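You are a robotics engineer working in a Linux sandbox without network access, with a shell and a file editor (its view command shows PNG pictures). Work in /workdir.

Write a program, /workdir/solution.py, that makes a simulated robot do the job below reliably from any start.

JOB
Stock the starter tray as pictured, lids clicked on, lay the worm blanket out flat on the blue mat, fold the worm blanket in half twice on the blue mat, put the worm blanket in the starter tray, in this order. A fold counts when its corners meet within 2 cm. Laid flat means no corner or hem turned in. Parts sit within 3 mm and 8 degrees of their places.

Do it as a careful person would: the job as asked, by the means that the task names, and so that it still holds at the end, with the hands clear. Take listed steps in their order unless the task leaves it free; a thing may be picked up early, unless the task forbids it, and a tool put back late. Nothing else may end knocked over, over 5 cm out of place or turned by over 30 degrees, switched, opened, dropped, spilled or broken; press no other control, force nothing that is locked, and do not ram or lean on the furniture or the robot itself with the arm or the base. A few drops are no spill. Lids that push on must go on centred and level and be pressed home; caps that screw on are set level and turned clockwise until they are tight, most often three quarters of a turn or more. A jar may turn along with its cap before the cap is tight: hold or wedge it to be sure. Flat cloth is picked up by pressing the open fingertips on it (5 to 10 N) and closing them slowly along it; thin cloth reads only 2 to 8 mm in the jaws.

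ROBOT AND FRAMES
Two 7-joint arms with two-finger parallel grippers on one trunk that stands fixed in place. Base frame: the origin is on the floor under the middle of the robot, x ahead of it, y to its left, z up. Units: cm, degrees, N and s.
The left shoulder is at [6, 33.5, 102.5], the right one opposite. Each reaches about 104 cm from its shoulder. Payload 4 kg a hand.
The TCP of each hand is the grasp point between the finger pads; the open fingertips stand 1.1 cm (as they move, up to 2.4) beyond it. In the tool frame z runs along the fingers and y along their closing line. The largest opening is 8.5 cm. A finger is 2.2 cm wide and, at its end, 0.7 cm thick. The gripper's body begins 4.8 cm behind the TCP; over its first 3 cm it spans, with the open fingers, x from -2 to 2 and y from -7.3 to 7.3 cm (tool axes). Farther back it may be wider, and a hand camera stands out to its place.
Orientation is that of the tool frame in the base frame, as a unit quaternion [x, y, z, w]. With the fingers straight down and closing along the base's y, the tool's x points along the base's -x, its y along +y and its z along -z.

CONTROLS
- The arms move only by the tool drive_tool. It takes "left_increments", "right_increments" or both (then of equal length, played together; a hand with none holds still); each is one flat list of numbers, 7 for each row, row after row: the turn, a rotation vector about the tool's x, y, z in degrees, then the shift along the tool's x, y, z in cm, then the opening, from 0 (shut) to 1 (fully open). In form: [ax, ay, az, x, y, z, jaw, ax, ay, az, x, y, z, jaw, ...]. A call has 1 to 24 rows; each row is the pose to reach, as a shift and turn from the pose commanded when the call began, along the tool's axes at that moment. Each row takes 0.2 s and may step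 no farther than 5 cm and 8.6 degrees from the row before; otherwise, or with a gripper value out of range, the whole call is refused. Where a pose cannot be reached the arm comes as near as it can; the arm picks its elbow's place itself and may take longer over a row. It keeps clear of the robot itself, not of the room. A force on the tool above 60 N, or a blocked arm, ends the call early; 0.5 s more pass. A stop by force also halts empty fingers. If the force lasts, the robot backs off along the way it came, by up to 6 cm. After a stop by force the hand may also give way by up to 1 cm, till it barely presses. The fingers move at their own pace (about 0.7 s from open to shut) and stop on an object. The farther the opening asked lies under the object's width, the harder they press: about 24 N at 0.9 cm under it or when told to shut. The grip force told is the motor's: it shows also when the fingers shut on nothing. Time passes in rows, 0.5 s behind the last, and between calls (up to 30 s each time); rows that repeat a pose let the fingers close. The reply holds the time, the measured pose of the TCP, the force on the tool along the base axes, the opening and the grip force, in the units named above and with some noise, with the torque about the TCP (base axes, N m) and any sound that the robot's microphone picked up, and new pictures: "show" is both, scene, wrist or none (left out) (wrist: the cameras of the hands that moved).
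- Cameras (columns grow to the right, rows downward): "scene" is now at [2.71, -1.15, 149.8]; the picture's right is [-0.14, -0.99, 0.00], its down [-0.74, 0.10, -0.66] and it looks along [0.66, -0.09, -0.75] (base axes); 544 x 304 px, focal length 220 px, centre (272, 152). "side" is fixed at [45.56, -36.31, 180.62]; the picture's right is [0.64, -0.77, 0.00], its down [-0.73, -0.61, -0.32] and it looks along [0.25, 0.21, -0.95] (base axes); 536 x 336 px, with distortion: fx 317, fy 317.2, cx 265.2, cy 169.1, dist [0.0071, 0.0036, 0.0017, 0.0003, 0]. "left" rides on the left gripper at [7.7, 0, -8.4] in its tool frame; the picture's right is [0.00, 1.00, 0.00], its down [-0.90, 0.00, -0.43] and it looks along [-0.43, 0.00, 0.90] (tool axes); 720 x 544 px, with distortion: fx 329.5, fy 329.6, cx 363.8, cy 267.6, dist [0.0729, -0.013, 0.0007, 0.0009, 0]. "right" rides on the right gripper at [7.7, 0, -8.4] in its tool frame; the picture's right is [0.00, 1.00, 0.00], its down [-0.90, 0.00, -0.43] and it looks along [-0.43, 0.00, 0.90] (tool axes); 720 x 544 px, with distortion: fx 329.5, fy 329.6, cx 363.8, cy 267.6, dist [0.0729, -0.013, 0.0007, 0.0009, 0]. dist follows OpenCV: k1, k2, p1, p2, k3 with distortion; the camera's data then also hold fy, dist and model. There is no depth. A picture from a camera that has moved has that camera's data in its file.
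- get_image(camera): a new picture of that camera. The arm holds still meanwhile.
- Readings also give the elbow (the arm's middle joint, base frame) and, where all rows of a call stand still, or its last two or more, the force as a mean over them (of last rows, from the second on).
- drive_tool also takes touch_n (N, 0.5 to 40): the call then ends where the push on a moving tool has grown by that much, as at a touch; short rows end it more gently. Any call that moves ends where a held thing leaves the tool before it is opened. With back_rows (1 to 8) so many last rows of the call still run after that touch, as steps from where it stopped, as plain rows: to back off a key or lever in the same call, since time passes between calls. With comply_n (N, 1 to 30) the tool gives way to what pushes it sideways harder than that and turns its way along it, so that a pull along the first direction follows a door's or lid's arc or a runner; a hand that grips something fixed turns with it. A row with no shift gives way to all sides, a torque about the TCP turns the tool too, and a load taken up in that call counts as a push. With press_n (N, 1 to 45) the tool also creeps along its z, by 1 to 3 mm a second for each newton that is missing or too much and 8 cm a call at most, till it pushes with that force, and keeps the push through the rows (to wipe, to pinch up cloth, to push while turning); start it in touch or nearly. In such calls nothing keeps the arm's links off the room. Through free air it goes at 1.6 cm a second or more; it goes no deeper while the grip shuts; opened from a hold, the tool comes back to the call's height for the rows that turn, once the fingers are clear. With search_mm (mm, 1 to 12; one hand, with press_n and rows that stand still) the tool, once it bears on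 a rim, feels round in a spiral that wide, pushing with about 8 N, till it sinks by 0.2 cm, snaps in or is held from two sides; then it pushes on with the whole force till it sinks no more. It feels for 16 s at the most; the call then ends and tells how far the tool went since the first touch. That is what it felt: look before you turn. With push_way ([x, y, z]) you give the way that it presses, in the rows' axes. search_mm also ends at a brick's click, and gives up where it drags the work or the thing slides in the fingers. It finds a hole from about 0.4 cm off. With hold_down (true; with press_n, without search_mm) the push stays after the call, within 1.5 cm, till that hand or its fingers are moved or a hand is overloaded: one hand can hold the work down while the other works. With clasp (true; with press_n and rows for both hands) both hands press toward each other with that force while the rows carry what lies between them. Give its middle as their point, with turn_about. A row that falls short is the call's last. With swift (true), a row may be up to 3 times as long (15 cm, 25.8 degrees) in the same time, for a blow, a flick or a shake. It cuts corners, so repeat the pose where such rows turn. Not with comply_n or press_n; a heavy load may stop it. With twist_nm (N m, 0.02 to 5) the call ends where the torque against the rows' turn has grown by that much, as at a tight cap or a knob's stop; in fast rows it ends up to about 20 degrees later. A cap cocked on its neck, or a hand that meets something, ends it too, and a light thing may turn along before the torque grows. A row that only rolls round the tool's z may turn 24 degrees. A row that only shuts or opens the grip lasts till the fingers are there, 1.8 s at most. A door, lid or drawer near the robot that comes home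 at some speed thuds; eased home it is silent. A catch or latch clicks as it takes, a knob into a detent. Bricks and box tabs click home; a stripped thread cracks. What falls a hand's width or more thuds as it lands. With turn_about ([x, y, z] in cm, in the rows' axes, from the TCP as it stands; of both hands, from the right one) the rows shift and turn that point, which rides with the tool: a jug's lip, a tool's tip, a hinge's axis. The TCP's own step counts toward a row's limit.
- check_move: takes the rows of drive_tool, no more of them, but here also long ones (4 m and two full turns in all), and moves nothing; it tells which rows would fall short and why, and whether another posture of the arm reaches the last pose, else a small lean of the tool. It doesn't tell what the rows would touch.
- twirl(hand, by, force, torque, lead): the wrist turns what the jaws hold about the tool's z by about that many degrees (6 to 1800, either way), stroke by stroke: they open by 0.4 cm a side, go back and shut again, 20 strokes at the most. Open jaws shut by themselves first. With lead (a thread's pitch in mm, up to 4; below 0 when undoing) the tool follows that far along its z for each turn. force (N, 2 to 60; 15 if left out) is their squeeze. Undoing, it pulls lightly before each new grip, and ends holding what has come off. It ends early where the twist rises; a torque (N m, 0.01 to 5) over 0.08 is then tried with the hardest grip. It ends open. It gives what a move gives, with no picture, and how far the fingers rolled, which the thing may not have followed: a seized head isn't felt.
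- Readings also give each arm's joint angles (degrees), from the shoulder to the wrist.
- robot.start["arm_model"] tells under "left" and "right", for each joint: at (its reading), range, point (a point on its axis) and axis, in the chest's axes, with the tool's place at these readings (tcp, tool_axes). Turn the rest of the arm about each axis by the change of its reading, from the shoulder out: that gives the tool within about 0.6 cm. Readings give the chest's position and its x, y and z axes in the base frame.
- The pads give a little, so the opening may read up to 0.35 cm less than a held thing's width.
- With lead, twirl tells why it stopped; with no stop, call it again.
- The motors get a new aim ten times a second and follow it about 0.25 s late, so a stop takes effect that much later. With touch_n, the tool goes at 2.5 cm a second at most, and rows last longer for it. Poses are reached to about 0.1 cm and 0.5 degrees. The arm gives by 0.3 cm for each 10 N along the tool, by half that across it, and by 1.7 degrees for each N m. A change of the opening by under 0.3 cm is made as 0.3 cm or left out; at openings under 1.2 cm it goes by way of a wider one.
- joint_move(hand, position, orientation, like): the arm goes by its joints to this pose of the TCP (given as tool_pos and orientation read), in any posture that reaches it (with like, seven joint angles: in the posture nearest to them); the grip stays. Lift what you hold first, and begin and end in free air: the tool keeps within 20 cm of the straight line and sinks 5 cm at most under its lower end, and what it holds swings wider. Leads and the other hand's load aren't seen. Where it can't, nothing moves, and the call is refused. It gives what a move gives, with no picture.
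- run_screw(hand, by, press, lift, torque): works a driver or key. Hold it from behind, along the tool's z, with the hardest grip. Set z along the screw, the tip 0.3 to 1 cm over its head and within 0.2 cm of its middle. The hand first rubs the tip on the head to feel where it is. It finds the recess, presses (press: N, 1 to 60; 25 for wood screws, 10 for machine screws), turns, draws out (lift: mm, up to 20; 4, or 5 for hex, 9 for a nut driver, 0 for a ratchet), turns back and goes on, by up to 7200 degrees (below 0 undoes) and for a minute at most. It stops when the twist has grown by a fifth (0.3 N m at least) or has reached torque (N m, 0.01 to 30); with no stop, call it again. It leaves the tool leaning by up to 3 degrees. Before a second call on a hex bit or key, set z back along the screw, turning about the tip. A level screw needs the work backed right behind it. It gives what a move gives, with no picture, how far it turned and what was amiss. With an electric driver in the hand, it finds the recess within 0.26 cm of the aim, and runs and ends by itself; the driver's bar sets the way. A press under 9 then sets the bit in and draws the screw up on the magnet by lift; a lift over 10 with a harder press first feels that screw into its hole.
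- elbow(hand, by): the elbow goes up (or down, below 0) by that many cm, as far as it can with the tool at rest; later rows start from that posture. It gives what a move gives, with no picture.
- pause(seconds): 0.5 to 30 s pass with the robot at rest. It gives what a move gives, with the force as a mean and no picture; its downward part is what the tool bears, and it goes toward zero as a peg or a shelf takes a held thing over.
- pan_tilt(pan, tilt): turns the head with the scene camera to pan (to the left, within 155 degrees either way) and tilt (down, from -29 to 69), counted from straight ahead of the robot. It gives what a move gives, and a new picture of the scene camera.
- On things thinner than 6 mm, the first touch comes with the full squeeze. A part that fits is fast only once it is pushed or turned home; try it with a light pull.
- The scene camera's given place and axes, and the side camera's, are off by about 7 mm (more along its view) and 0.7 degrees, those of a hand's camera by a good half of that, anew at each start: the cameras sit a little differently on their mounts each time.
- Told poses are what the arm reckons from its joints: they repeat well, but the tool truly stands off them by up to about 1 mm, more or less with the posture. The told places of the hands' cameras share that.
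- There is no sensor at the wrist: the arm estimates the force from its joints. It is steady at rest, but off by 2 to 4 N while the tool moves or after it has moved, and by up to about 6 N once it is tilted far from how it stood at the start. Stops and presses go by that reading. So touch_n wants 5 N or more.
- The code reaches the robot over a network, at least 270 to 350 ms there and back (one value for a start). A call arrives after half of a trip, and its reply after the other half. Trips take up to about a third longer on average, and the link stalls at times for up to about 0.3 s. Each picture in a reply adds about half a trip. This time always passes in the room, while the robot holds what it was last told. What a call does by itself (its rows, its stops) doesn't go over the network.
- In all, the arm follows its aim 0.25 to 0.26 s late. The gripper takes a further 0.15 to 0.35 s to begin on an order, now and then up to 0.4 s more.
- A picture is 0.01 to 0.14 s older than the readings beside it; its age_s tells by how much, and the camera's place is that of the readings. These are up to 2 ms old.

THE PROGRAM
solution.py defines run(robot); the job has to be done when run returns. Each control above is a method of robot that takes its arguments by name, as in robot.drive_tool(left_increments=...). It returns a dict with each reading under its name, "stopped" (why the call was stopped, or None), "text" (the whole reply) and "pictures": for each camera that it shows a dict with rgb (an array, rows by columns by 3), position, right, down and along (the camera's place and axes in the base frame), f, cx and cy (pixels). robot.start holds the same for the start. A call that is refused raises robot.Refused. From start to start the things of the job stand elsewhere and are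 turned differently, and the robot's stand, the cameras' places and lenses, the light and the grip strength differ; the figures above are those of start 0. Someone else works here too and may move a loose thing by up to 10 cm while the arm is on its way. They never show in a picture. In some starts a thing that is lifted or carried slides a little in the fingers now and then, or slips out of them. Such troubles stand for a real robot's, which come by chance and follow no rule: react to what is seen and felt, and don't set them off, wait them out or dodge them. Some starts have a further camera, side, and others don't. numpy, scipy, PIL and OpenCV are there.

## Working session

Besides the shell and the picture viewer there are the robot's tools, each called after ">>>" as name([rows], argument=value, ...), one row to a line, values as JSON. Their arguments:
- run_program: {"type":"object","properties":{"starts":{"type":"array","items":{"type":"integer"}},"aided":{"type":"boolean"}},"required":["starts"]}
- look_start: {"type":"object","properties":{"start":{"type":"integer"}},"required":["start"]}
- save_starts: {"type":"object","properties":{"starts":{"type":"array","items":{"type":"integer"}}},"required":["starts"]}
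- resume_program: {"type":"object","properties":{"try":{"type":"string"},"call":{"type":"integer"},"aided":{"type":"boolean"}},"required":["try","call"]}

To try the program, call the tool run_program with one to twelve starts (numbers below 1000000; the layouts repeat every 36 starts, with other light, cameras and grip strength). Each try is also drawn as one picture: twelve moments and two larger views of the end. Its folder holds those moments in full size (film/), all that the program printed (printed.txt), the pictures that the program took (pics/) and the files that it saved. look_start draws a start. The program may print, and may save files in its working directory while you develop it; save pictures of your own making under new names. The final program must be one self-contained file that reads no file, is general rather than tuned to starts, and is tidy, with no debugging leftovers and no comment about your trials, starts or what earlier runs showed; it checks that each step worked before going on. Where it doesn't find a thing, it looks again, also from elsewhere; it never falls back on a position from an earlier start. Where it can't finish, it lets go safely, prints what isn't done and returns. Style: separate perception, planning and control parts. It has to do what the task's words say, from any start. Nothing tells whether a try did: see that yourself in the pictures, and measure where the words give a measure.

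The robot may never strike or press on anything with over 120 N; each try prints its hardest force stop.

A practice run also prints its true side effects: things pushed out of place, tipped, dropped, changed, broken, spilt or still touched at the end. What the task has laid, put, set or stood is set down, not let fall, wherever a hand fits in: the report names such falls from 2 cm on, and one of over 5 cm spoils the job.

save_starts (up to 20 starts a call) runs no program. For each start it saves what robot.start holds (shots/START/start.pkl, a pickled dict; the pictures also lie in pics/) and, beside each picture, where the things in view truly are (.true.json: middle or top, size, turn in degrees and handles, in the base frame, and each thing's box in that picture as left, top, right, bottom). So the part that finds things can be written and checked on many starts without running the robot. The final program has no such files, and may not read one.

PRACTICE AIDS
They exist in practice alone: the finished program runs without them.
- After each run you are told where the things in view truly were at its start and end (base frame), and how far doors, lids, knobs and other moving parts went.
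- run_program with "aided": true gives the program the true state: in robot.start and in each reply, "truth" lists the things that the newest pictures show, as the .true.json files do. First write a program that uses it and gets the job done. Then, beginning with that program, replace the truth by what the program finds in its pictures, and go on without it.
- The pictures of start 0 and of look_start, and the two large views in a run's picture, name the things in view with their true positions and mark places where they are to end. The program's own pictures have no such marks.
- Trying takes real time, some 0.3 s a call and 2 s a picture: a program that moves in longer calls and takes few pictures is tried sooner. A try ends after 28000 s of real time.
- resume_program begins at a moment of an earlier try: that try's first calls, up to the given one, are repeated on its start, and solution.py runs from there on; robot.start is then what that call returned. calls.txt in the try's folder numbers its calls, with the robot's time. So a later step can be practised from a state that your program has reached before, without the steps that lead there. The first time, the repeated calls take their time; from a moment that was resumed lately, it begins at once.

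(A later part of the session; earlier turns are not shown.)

```bash
cd /workdir && cat src/50_control.py src/60_stock.py src/70_blanket.py
```

```text
# ======================================================================== control

class Trouble(Exception):
    """A step did not go as planned; it may be tried again."""


class Arms:
    """Straight-line moves and pictures. A pose is (TCP, tool axes, opening in cm); None keeps a value."""

    def __init__(self, robot):
        self.robot = robot
        self.state = robot.start
        self.jaw = {hand: min(FULL_OPEN, self.width(hand)) for hand in HANDS}
        self.mount = {hand: np.zeros(6) for hand in HANDS}
        self.cast = {}
        self.snaps = 0

    def tcp(self, hand):
        return np.array(self.state[hand + "_tool_pos"], float)

    def axes(self, hand):
        return Rotation.from_quat(self.state[hand + "_orientation"]).as_matrix()

    def toe(self, hand):
        return self.tcp(hand) + self.axes(hand) @ TOE

    def yaw(self, hand):
        return heading(self.axes(hand)[:, 0])

    def width(self, hand):
        return self.state[hand + "_gripper_width"]

    def look(self, hand, close=False):
        """A close look may show nothing white, so it takes the colour cast of the camera's first picture."""
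        picture = self.robot.get_image(camera=hand)["pictures"][hand]
        view = View(picture, self.mount[hand], self.cast.get(hand) if close else None)
        self.cast.setdefault(hand, view.cast)
        return view

    def unwind(self, hand):
        """Go to the resting pose by the joints, into the posture that all other moves start from."""
        orientation = Rotation.from_matrix(hand_axes(0, 15)).as_quat()
        self.state = self.robot.joint_move(hand=hand, position=list(REST[hand]), orientation=orientation.tolist(),
                                           like=REST_JOINTS)

    def rest(self, *hands):
        self.move({hand: [(REST[hand], hand_axes(0, 15), FULL_OPEN)] for hand in hands})

    def go(self, hand, tcp=None, axes=None, jaw=None, **options):
        return self.move({hand: [(tcp, axes, jaw)]}, **options)

    def rise(self, hands, by, **options):
        return self.move({hand: [(self.tcp(hand) + by * UP, None, None)] for hand in hands}, **options)

    def move(self, paths, step=4.5, least_rows=1, hold=0, **options):
        """Take each hand through its poses, all in step. Returns why a guarded move stopped, or None."""
        rows = {hand: [] for hand in paths}
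        now = {hand: (self.tcp(hand), self.axes(hand), self.jaw[hand]) for hand in paths}
        for goals in zip(*paths.values()):
            legs = {}
            for hand, goal in zip(paths, goals):
                p0, axes0, jaw0 = now[hand]
                now[hand] = p, axes, jaw = [old if new is None else new for old, new in zip(now[hand], goal)]
                legs[hand] = p0, np.subtract(p, p0), axes0, Rotation.from_matrix(axes0.T @ axes).as_rotvec(), jaw0, jaw - jaw0
            count = int(np.ceil(max([least_rows] + [max(np.linalg.norm(leg[1]) / step, np.degrees(np.linalg.norm(leg[3])) / 7.5)
                                                    for leg in legs.values()])))
            for hand, (p0, shift, axes0, spin, jaw0, opening) in legs.items():
                rows[hand] += [(p0 + t * shift, axes0 @ Rotation.from_rotvec(t * spin).as_matrix(), jaw0 + t * opening)
                               for t in np.arange(1, count + 1) / count]
        rows = {hand: poses + poses[-1:] * hold for hand, poses in rows.items()}
        total = len(next(iter(rows.values())))
        for chunk in np.array_split(np.arange(total), (total + 23) // 24):
            stopped = self._drive({hand: [poses[i] for i in chunk] for hand, poses in rows.items()}, options)
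            if stopped:
                return stopped
        return None

    def can_move(self, paths):
        """Whether the hands would reach all these poses without the arms meeting."""
        rows = {hand: [(p, axes, 0) for p, axes, _ in poses] for hand, poses in paths.items()}
        try:
            return "fall short" not in self.robot.check_move(**self._increments(rows))["text"]
        except self.robot.Refused:
            return False

    def _increments(self, rows):
        return {hand + "_increments": [
            float(v) for p, axes, jaw in poses
            for v in (*Rotation.from_matrix(self.axes(hand).T @ axes).as_rotvec(degrees=True),
                      *(self.axes(hand).T @ (p - self.tcp(hand))), np.clip(jaw / FULL_OPEN, 0, 1))]
            for hand, poses in rows.items()}

    def _drive(self, rows, options):
        try:
            self.state = self.robot.drive_tool(**self._increments(rows), **options)
        except self.robot.Refused as refusal:
            raise Trouble(f"a move was refused: {refusal}") from refusal
        self.jaw.update({hand: poses[-1][2] for hand, poses in rows.items()})
        self.snaps += "heard: snap" in self.state["text"]
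        stopped = self.state["stopped"]
        if stopped and any(word in stopped for word in ("left the tool", "passed its limit", "blocked")):
            raise Trouble(stopped.split(";")[0])
        return stopped

    def grip(self, hands, jaw, **options):
        return self.move({hand: [(None, None, jaw)] for hand in hands}, **options)

    def press_down(self, hands, force, rows, jaw=None, **options):
        """Push straight down with that force, whatever the lean of the hands."""
        down = unit(sum(self.axes(hand).T @ -UP for hand in hands))
        return self.grip(hands, jaw, least_rows=rows, press_n=force, push_way=down.tolist(), **options)

# ======================================================================== the job: stocking the tray

TABLE_NEAR = 74.0                   # about; the true height is measured
WORK_AREA = (49, 92, -52, 30)       # x0, x1, y0, y1 of the table top within the right hand's reach


def attempt(step, tries, recover):
    """Run a step until it goes through without trouble."""
    for left in reversed(range(tries)):
        try:
            return step()
        except Trouble as trouble:
            print("trouble:", trouble)
            recover()
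            if not left:
                raise


class Stocker:
    """Puts the containers in their rings and the lids on them, with the right hand."""

    TRAY_VIEWS = (((66, -28, 104), 0, 20), ((66, -40, 100), 0, 25), ((66, -10, 104), 20, 25))
    CONTAINER_VIEWS = (((68, -28, 97), 0, 0), ((65, -38, 98), -30, 0), ((64, -8, 98), 30, 8),
                       ((46, -25, 100), 0, 28), ((50, -2, 100), 30, 30), ((62, -30, 104), 0, 40))
    LID_VIEWS = (((56, -28, 100), 0, 20), ((58, -6, 102), 20, 25), ((70, -30, 102), 0, 25)) + CONTAINER_VIEWS

    def __init__(self, arms):
        self.arms = arms
        self.table = TABLE_NEAR
        self.rings = {}
        self.filled = {colour: 0 for colour in KIT}     # parts in place at each ring
        self.tried = set()

    def view_from(self, tcp, yaw, pitch, jaw=None):
        self.arms.go("right", tcp, hand_axes(yaw, pitch), jaw)
        return self.arms.look("right")

    def find_tray(self):
        """Find the rings, and by them the table's height and the seat of the right camera."""
        for spot in self.TRAY_VIEWS:
            views = [self.view_from(*spot, FULL_OPEN)]
            rings = find_rings(views[0], self.table + TRAY_FLOOR, WORK_AREA)
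            if rings is None:
                continue
            middle = np.mean(list(rings.values()), axis=0)
            for shift, yaw, pitch in (((-2, 1, 15), 0, 20), ((-5, -4, 15), 55, 20), ((-5, 5, 15), -55, 25), ((-5, 3, 19), 0, 42)):
                views.append(self.view_from(middle + shift, yaw, pitch))
            seated = seat_camera(views, rings)
            if seated:
                self.arms.mount["right"], self.rings = seated
                self.table = self.rings["red"][2] - TRAY_FLOOR
                return
        raise Trouble("the tray's rings were not found")

    def follow_tray(self):
        """Find the tray again, by its rings and by what stands in them."""
        for spot in self.TRAY_VIEWS:
            view, seen = self.view_from(*spot, FULL_OPEN), {}
            for colour, ring in self.rings.items():
                level = self.filled[colour] - 1
                shape, up = (KIT[colour][level], seat_height(colour, level)) if level >= 0 else (RING, 0)
                foot, score = sweep(view, shape, colour, ring[2] + up, np.repeat(ring[:2], 2) + [-11, 11, -11, 11])
                if score > 0.15:
                    seen[colour] = foot - up * UP
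            rings = refit(self.rings, seen)
            if rings:
                self.rings = rings
                return
        raise Trouble("the tray was not found again")

    def seated_parts(self):
        return [(ring, 2.0, KIT[colour][0].height + 0.6) for colour, ring in self.rings.items() if self.filled[colour]]

    def find_parts(self, colour, level):
        """Foot of the wanted loose part, and the other loose parts of its kind as obstacles."""
        loose = [c for c in KIT if self.filled[c] == level]
        found = {}
        for count, spot in enumerate(self.LID_VIEWS if level else self.CONTAINER_VIEWS):
            view = self.view_from(*spot, FULL_OPEN)
            for c in loose:
                foot, score = sweep(view, KIT[c][level], c, self.table, WORK_AREA)
                if score > max((0.33, 0.5)[level], found.get(c, (None, 0))[1]):
                    found[c] = foot, score
            if colour in found and (len(found) == len(loose) or count >= 3):
                others = [(found[c][0], KIT[c][level].radius, KIT[c][level].height) for c in found if c != colour]
                return found[colour][0], others
        raise Trouble(f"the {colour} {KIT[colour][level].name} was not found")

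    def take(self, colour, level):
        """Grip the part. Returns the grip, the part's foot and the obstacles about it."""
        arms, shape = self.arms, KIT[colour][level]
        foot, others = self.find_parts(colour, level)
        obstacles = others + self.seated_parts() + posts(self.rings, self.table)
        grip = plan_grip(shape, foot, self.rings[colour], obstacles)
        hover = grip.tcp(foot) + max(shape.height - grip.offset[2] + 4.0, 4.0) * UP
        arms.move({"right": [(xyz(hover, self.table + 16), grip.axes, grip.opening), (hover, None, None)]})
        foot, seen = pin_down(arms.look("right"), shape, foot)
        if seen < 0.45:
            raise Trouble(f"the {colour} {shape.name} is no longer where it was seen")
        arms.go("right", xyz(grip.tcp(foot), hover[2]))
        if arms.go("right", grip.tcp(foot), step=0.5, touch_n=8):
            if arms.tcp("right")[2] > grip.tcp(foot)[2] + 0.5:
                raise Trouble("the fingers met something on their way down")
            arms.rise(["right"], 0.5)
        arms.go("right", jaw=2 * shape.radius - 1.1, hold=2)
        self.check_held(shape)
        held, seen = pin_down(arms.look("right"), shape, foot, 0.4)
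        return grip, held if seen > 0.35 else foot, obstacles

    def holds(self, shape):
        return abs(self.arms.width("right") - 2 * shape.radius + 0.1) < 0.4

    def check_held(self, shape):
        if not self.holds(shape):
            raise Trouble(f"the {shape.name} is not in the fingers")

    def sight_seat(self, view, colour, level):
        """Foot of the empty ring, or of the container in it; the tray may have shifted."""
        shape = (RING, KIT[colour][0])[level]
        guess = self.rings[colour]
        if not level:
            guess, score = best_of(lambda p: match(view, RING, colour, p), box(guess, (2, 2, 0), 0.15))
        foot, seen = pin_down(view, shape, guess, (0.2, 1.0)[level])
        if seen < 0.45 or (not level and score < 0.3):
            return None
        self.rings = {c: ring + foot - self.rings[colour] for c, ring in self.rings.items()}
        return foot

    def bring(self, colour, level):
        """Bring one part to its place and leave it there; failing that, set it back."""
        arms, shape = self.arms, KIT[colour][level]
        grip, foot, obstacles = self.take(colour, level)
        in_hand = arms.axes("right").T @ (foot - arms.tcp("right"))
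        upright = turn(UP, -grip.yaw) @ arms.axes("right")
        seat_up, rim_up = seat_height(colour, level), (RING.height, LID_DEPTH)[level]
        seat = self.rings[colour] + seat_up * UP
        high = carry_height(foot, seat + [-4, 0, 0], obstacles + [(seat, 2.0, rim_up + 1)])
        try:
            for _ in range(4):
                arms.rise(["right"], high - (arms.tcp("right") + arms.axes("right") @ in_hand)[2], step=2.5)
                arms.go("right", xyz(self.rings[colour] + [-4, 0, 0], high) - upright @ in_hand, upright, step=2.5)
                self.check_held(shape)
                view = arms.look("right")
                base = self.sight_seat(view, colour, level)
                held = sag(view, shape, arms.tcp("right") + arms.axes("right") @ in_hand)
                in_hand = arms.axes("right").T @ (held - arms.tcp("right"))
                if base is not None and self.seat_part(base + seat_up * UP - upright @ in_hand, rim_up, level):
                    return self.let_go(shape)
            raise Trouble(f"the {colour} {shape.name} would not go home")
        except Trouble:
            if self.holds(shape):
                self.set_back(grip, foot, high, in_hand)
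            raise

    def seat_part(self, home, rim_up, level):
        """Lower the held part till the TCP is at home; a lid is also pressed on. Tells whether it got there."""
        arms, snaps = self.arms, self.arms.snaps

        def short():
            return arms.tcp("right")[2] - home[2]

        arms.move({"right": [(xyz(home, arms.tcp("right")[2]), None, None), (home + (rim_up + 0.7) * UP, None, None)]},
                  step=2.5, hold=1)
        arms.go("right", home - 0.7 * UP, step=0.4, touch_n=7)
        if short() > 0.45:
            arms.press_down(["right"], 8, 4)
        if short() > 0.55:
            arms.press_down(["right"], 10, 3, search_mm=4)
        if level and short() < 0.7:
            arms.press_down(["right"], 24, 6)
            arms.press_down(["right"], 2, 6)
        return short() < 0.55 or arms.snaps > snaps

    def let_go(self, shape):
        self.arms.go("right", jaw=2 * shape.radius + 1.0, hold=2)
        self.arms.rise(["right"], 7, step=2)

    def set_back(self, grip, foot, high, in_hand):
        """Put the held part down where it came from."""
        arms = self.arms
        down = foot - grip.axes @ in_hand
        over = down + (high - foot[2]) * UP
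        arms.move({"right": [(xyz(arms.tcp("right"), over[2]), None, None), (over, grip.axes, None),
                             (down + 1.5 * UP, None, None)]}, step=2.5)
        arms.go("right", down - 0.3 * UP, step=0.4, touch_n=6)
        arms.go("right", jaw=grip.opening, hold=2)

    def seen_in_place(self, colour, level):
        """Look whether the part stands at its place."""
        shape, place = KIT[colour][level], self.rings[colour] + seat_height(colour, level) * UP
        over = place + [-4, 0, shape.height + 5.5]
        for yaw in (0, 35):
            view = self.view_from(xyz(over, max(over[2], self.table + 13)), yaw, 25, FULL_OPEN)
            foot, seen = pin_down(view, shape, place)
            if seen > 0.4 and dist(foot, place) < 0.9 and paint_score(view, shape, colour, foot) > 0.25:
                self.rings[colour] = xyz(foot, self.rings[colour][2])
                return True
        return False

    def click_lid(self, colour):
        """Push a lid that lies on its container home with the shut fingertips."""
        arms, snaps = self.arms, self.arms.snaps
        top = self.rings[colour] + (seat_height(colour, 1) + KIT[colour][1].height) * UP
        arms.move({"right": [toe_pose("right", top + up * UP, 0, 10, 0) for up in (7, 1.2)]}, step=2.5, hold=2)
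        arms.press_down(["right"], 32, 12)
        arms.press_down(["right"], 4, 6)
        proud = arms.toe("right")[2] - top[2]
        arms.rise(["right"], 6)
        if arms.snaps == snaps and proud > 0.15:
            raise Trouble(f"the {colour} lid did not click on")

    def install(self, colour, level):
        snaps, tried = self.arms.snaps, (colour, level) in self.tried
        self.tried.add((colour, level))
        if tried:
            self.follow_tray()
        if not (tried and self.seen_in_place(colour, level)):
            self.bring(colour, level)
            if not self.seen_in_place(colour, level):
                raise Trouble(f"the {colour} {KIT[colour][level].name} is not seen in its place")
        if level and self.arms.snaps == snaps:
            self.click_lid(colour)
        self.filled[colour] = level + 1

    def back_off(self):
        """After trouble: open the fingers and lift the hand clear."""
        self.arms.go("right", jaw=max(self.arms.jaw["right"], self.arms.width("right") + 1.0), hold=2)
        self.arms.go("right", xyz(self.arms.tcp("right"), max(self.arms.tcp("right")[2], self.table + 16)), step=3)

    def stock(self):
        attempt(self.find_tray, 2, self.back_off)
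        for level in (0, 1):
            for colour in sorted(KIT, key=lambda c: -self.rings[c][0]):
                attempt(lambda: self.install(colour, level), 6, self.back_off)

# ======================================================================== the job: the blanket


class Folder:
    """Lays the blanket out, folds it and packs it, with both hands."""

    MAT_AREA = (45, 100, -25, 45)
    SURVEYS = {"left": (((63, 11, 109), 0, 15), ((56, 11, 116), 0, 25)),
               "right": (((62, 3, 106), 20, 20), ((56, 0, 114), 20, 28))}

    def __init__(self, arms, stocker):
        self.arms = arms
        self.stocker = stocker
        self.mat = None

    # ---- looking

    def view_from(self, hand, tcp, yaw, pitch):
        self.arms.go(hand, tcp, hand_axes(yaw, pitch), FULL_OPEN)
        return self.arms.look(hand)

    def find_mat(self):
        """Find the mat with the right camera, and by its border the seat of the left one."""
        views = {}
        for hand in reversed(HANDS):
            self.arms.rest(OTHER[hand])
            views[hand] = [self.view_from(hand, *spot) for spot in self.SURVEYS[hand]]
        for view in views["right"] + views["left"]:
            mat = find_mat(view, self.stocker.table + MAT_THICK, self.MAT_AREA)
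            seated = mat and seat_on_mat(mat, views["right"], views["left"])
            if seated:
                self.mat, self.arms.mount["left"] = seated
                return
        raise Trouble("the blue mat was not found")

    def survey(self, hand="left", spots=None):
        for spot in spots or self.SURVEYS[hand]:
            outline = find_blanket(self.view_from(hand, *spot), self.mat, tray_corners(self.stocker.rings))
            if outline:
                return outline
        raise Trouble("the blanket was not found")

    def obstacles(self):
        return posts(self.stocker.rings, self.stocker.table) + self.stocker.seated_parts()

    # ---- taking and leaving

    def approach(self, pinches):
        return {hand: [pinch.pose(self.mat.z + up) for up in (14, 5)] for hand, pinch in pinches.items()}

    def take(self, pinches):
        """Pinch each corner, after a close look at it."""
        arms, z = self.arms, self.mat.z
        arms.move(self.approach(pinches))
        for hand, pinch in pinches.items():
            if dist(arms.tcp(hand), pinch.pose(z + 5)[0]) > 2:
                raise Trouble("a corner is out of reach")
            tip = find_tip(arms.look(hand, close=True), self.mat, pinch.corner)
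            if tip is None and pinch.corner.flaw < 4:
                raise Trouble("a corner is no longer where it was seen")
            if tip is not None:
                pinch.corner = replace(pinch.corner, place=tip)
        arms.move({hand: [pinch.pose(z + up) for up in (2.5, 0.5)] for hand, pinch in pinches.items()}, step=1.5)
        arms.press_down(pinches, 6, 3)
        arms.press_down(pinches, 6, 4, jaw=0, hold=1)
        arms.rise(pinches, 0.5, hold=2)
        self.check_held(pinches)

    def check_held(self, hands):
        if any(self.arms.width(hand) < 0.08 for hand in hands):
            raise Trouble("the blanket is not in the fingers")

    def let_go(self, hands):
        self.arms.grip(hands, 4.4, least_rows=3, hold=1)
        self.arms.rise(hands, 9, step=3)

    def held_bar(self):
        """The bar between the toes, and the hands' yaws counted from it."""
        bar = Bar.between({hand: self.arms.toe(hand) for hand in HANDS})
        return bar, {hand: self.arms.yaw(hand) - bar.angle for hand in HANDS}

    def back_off(self):
        """After trouble: lay down what still hangs in the fingers, and take the hands away."""
        arms = self.arms
        holding = [hand for hand in HANDS if arms.jaw[hand] < 1 and arms.width(hand) > 0.08]
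        for hand in HANDS:
            if hand not in holding:
                arms.go(hand, xyz(arms.tcp(hand), max(arms.tcp(hand)[2], self.mat.z + 14)), jaw=4.4)
                arms.rest(hand)
        if holding:
            places = {hand: self.mat.at(-6, 12 * SIDE[hand]) for hand in holding}
            heights = (max([self.mat.z + 8] + [arms.toe(hand)[2] for hand in holding]), self.mat.z + 2)
            arms.move({hand: [toe_pose(hand, xyz(place, z), radial(hand, place)) for z in heights]
                       for hand, place in places.items()}, step=3)
            self.let_go(holding)
            arms.rest(*holding)

    # ---- laying out

    def draw_strip(self, hand):
        """Let the blanket hang from one hand, and draw it out across the mat toward that hand's side."""
        arms, side = self.arms, SIDE[hand]

        def pose(left, up, yaw, pitch):
            return toe_pose(hand, xyz(self.mat.at(-11.5, side * left - 4.5), self.mat.z + up), -side * yaw, pitch)

        arms.move({hand: [(arms.tcp(hand) + 16 * UP, None, None), pose(-19, 44, 50, 40)]}, step=4, hold=1)
        self.check_held([hand])
        arms.move({hand: [pose(-20, 39, 50, 40), pose(17, 6, 85, 25), pose(23, 1.5, 85, 25)]}, step=3)

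    def take_diagonal(self, outline):
        """Pass the blanket from hand to hand by its lowest point, till the two hold opposite corners."""
        arms, z = self.arms, self.mat.z
        hand, pinch = plan_first_pinch(outline, z, self.obstacles())
        arms.rest(OTHER[hand])
        self.take({hand: pinch})
        for count in range(6):
            self.draw_strip(hand)
            free = OTHER[hand]
            strip = self.survey(free, [(xyz(self.mat.at(-13.5, 12 * SIDE[free] - 4.5), z + up), 0, 15) for up in (26, 32)])
            tail = strip.farthest(arms.toe(hand)[:2])
            opposite = dist(tail.place, arms.toe(hand)[:2]) > 40 - 0.6 * count
            if not opposite:
                self.let_go([hand])
                arms.rest(hand)
            self.take({free: plan_pinch(free, replace(tail, flaw=9), z, 1.6, 5.5)})
            if opposite:
                return
            hand = free
        raise Trouble("two opposite corners were not found")

    def open_up(self, outline):
        """From a heap: hang the blanket by its diagonal and lay it down doubled, which shows the other two corners."""
        arms = self.arms
        self.take_diagonal(outline)
        held, yaws = self.held_bar()
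        self.swing(*plan_doubling(self.mat, held), yaws)
        self.let_go(["left"])
        corner = plan_next_corner(self.survey(), arms.toe("right")[:2])
        if corner is None:
            return self.let_go(["right"])
        self.take({"left": plan_pinch("left", corner, self.mat.z)})
        self.spread(SHORT, 1)

    def swing(self, lifting, laying, yaws):
        self.arms.move(bar_paths(lifting, yaws), step=3.2, hold=3)
        self.check_held(HANDS)
        self.arms.move(bar_paths(laying, yaws), step=2.4)

    def spread(self, hem, body):
        held, yaws = self.held_bar()
        self.swing(*plan_spreading(self.mat, held, hem, body), yaws)
        self.let_go(HANDS)

    def improve(self, outline):
        """Spread the blanket from its best hem, or open it up anew if it shows none."""
        for hem in plan_hems(outline, self.mat, self.obstacles())[:4]:
            if self.arms.can_move(self.approach(hem.pinches)):
                self.take(hem.pinches)
                return self.spread(hem.length, hem.body)
        return self.open_up(outline)
```

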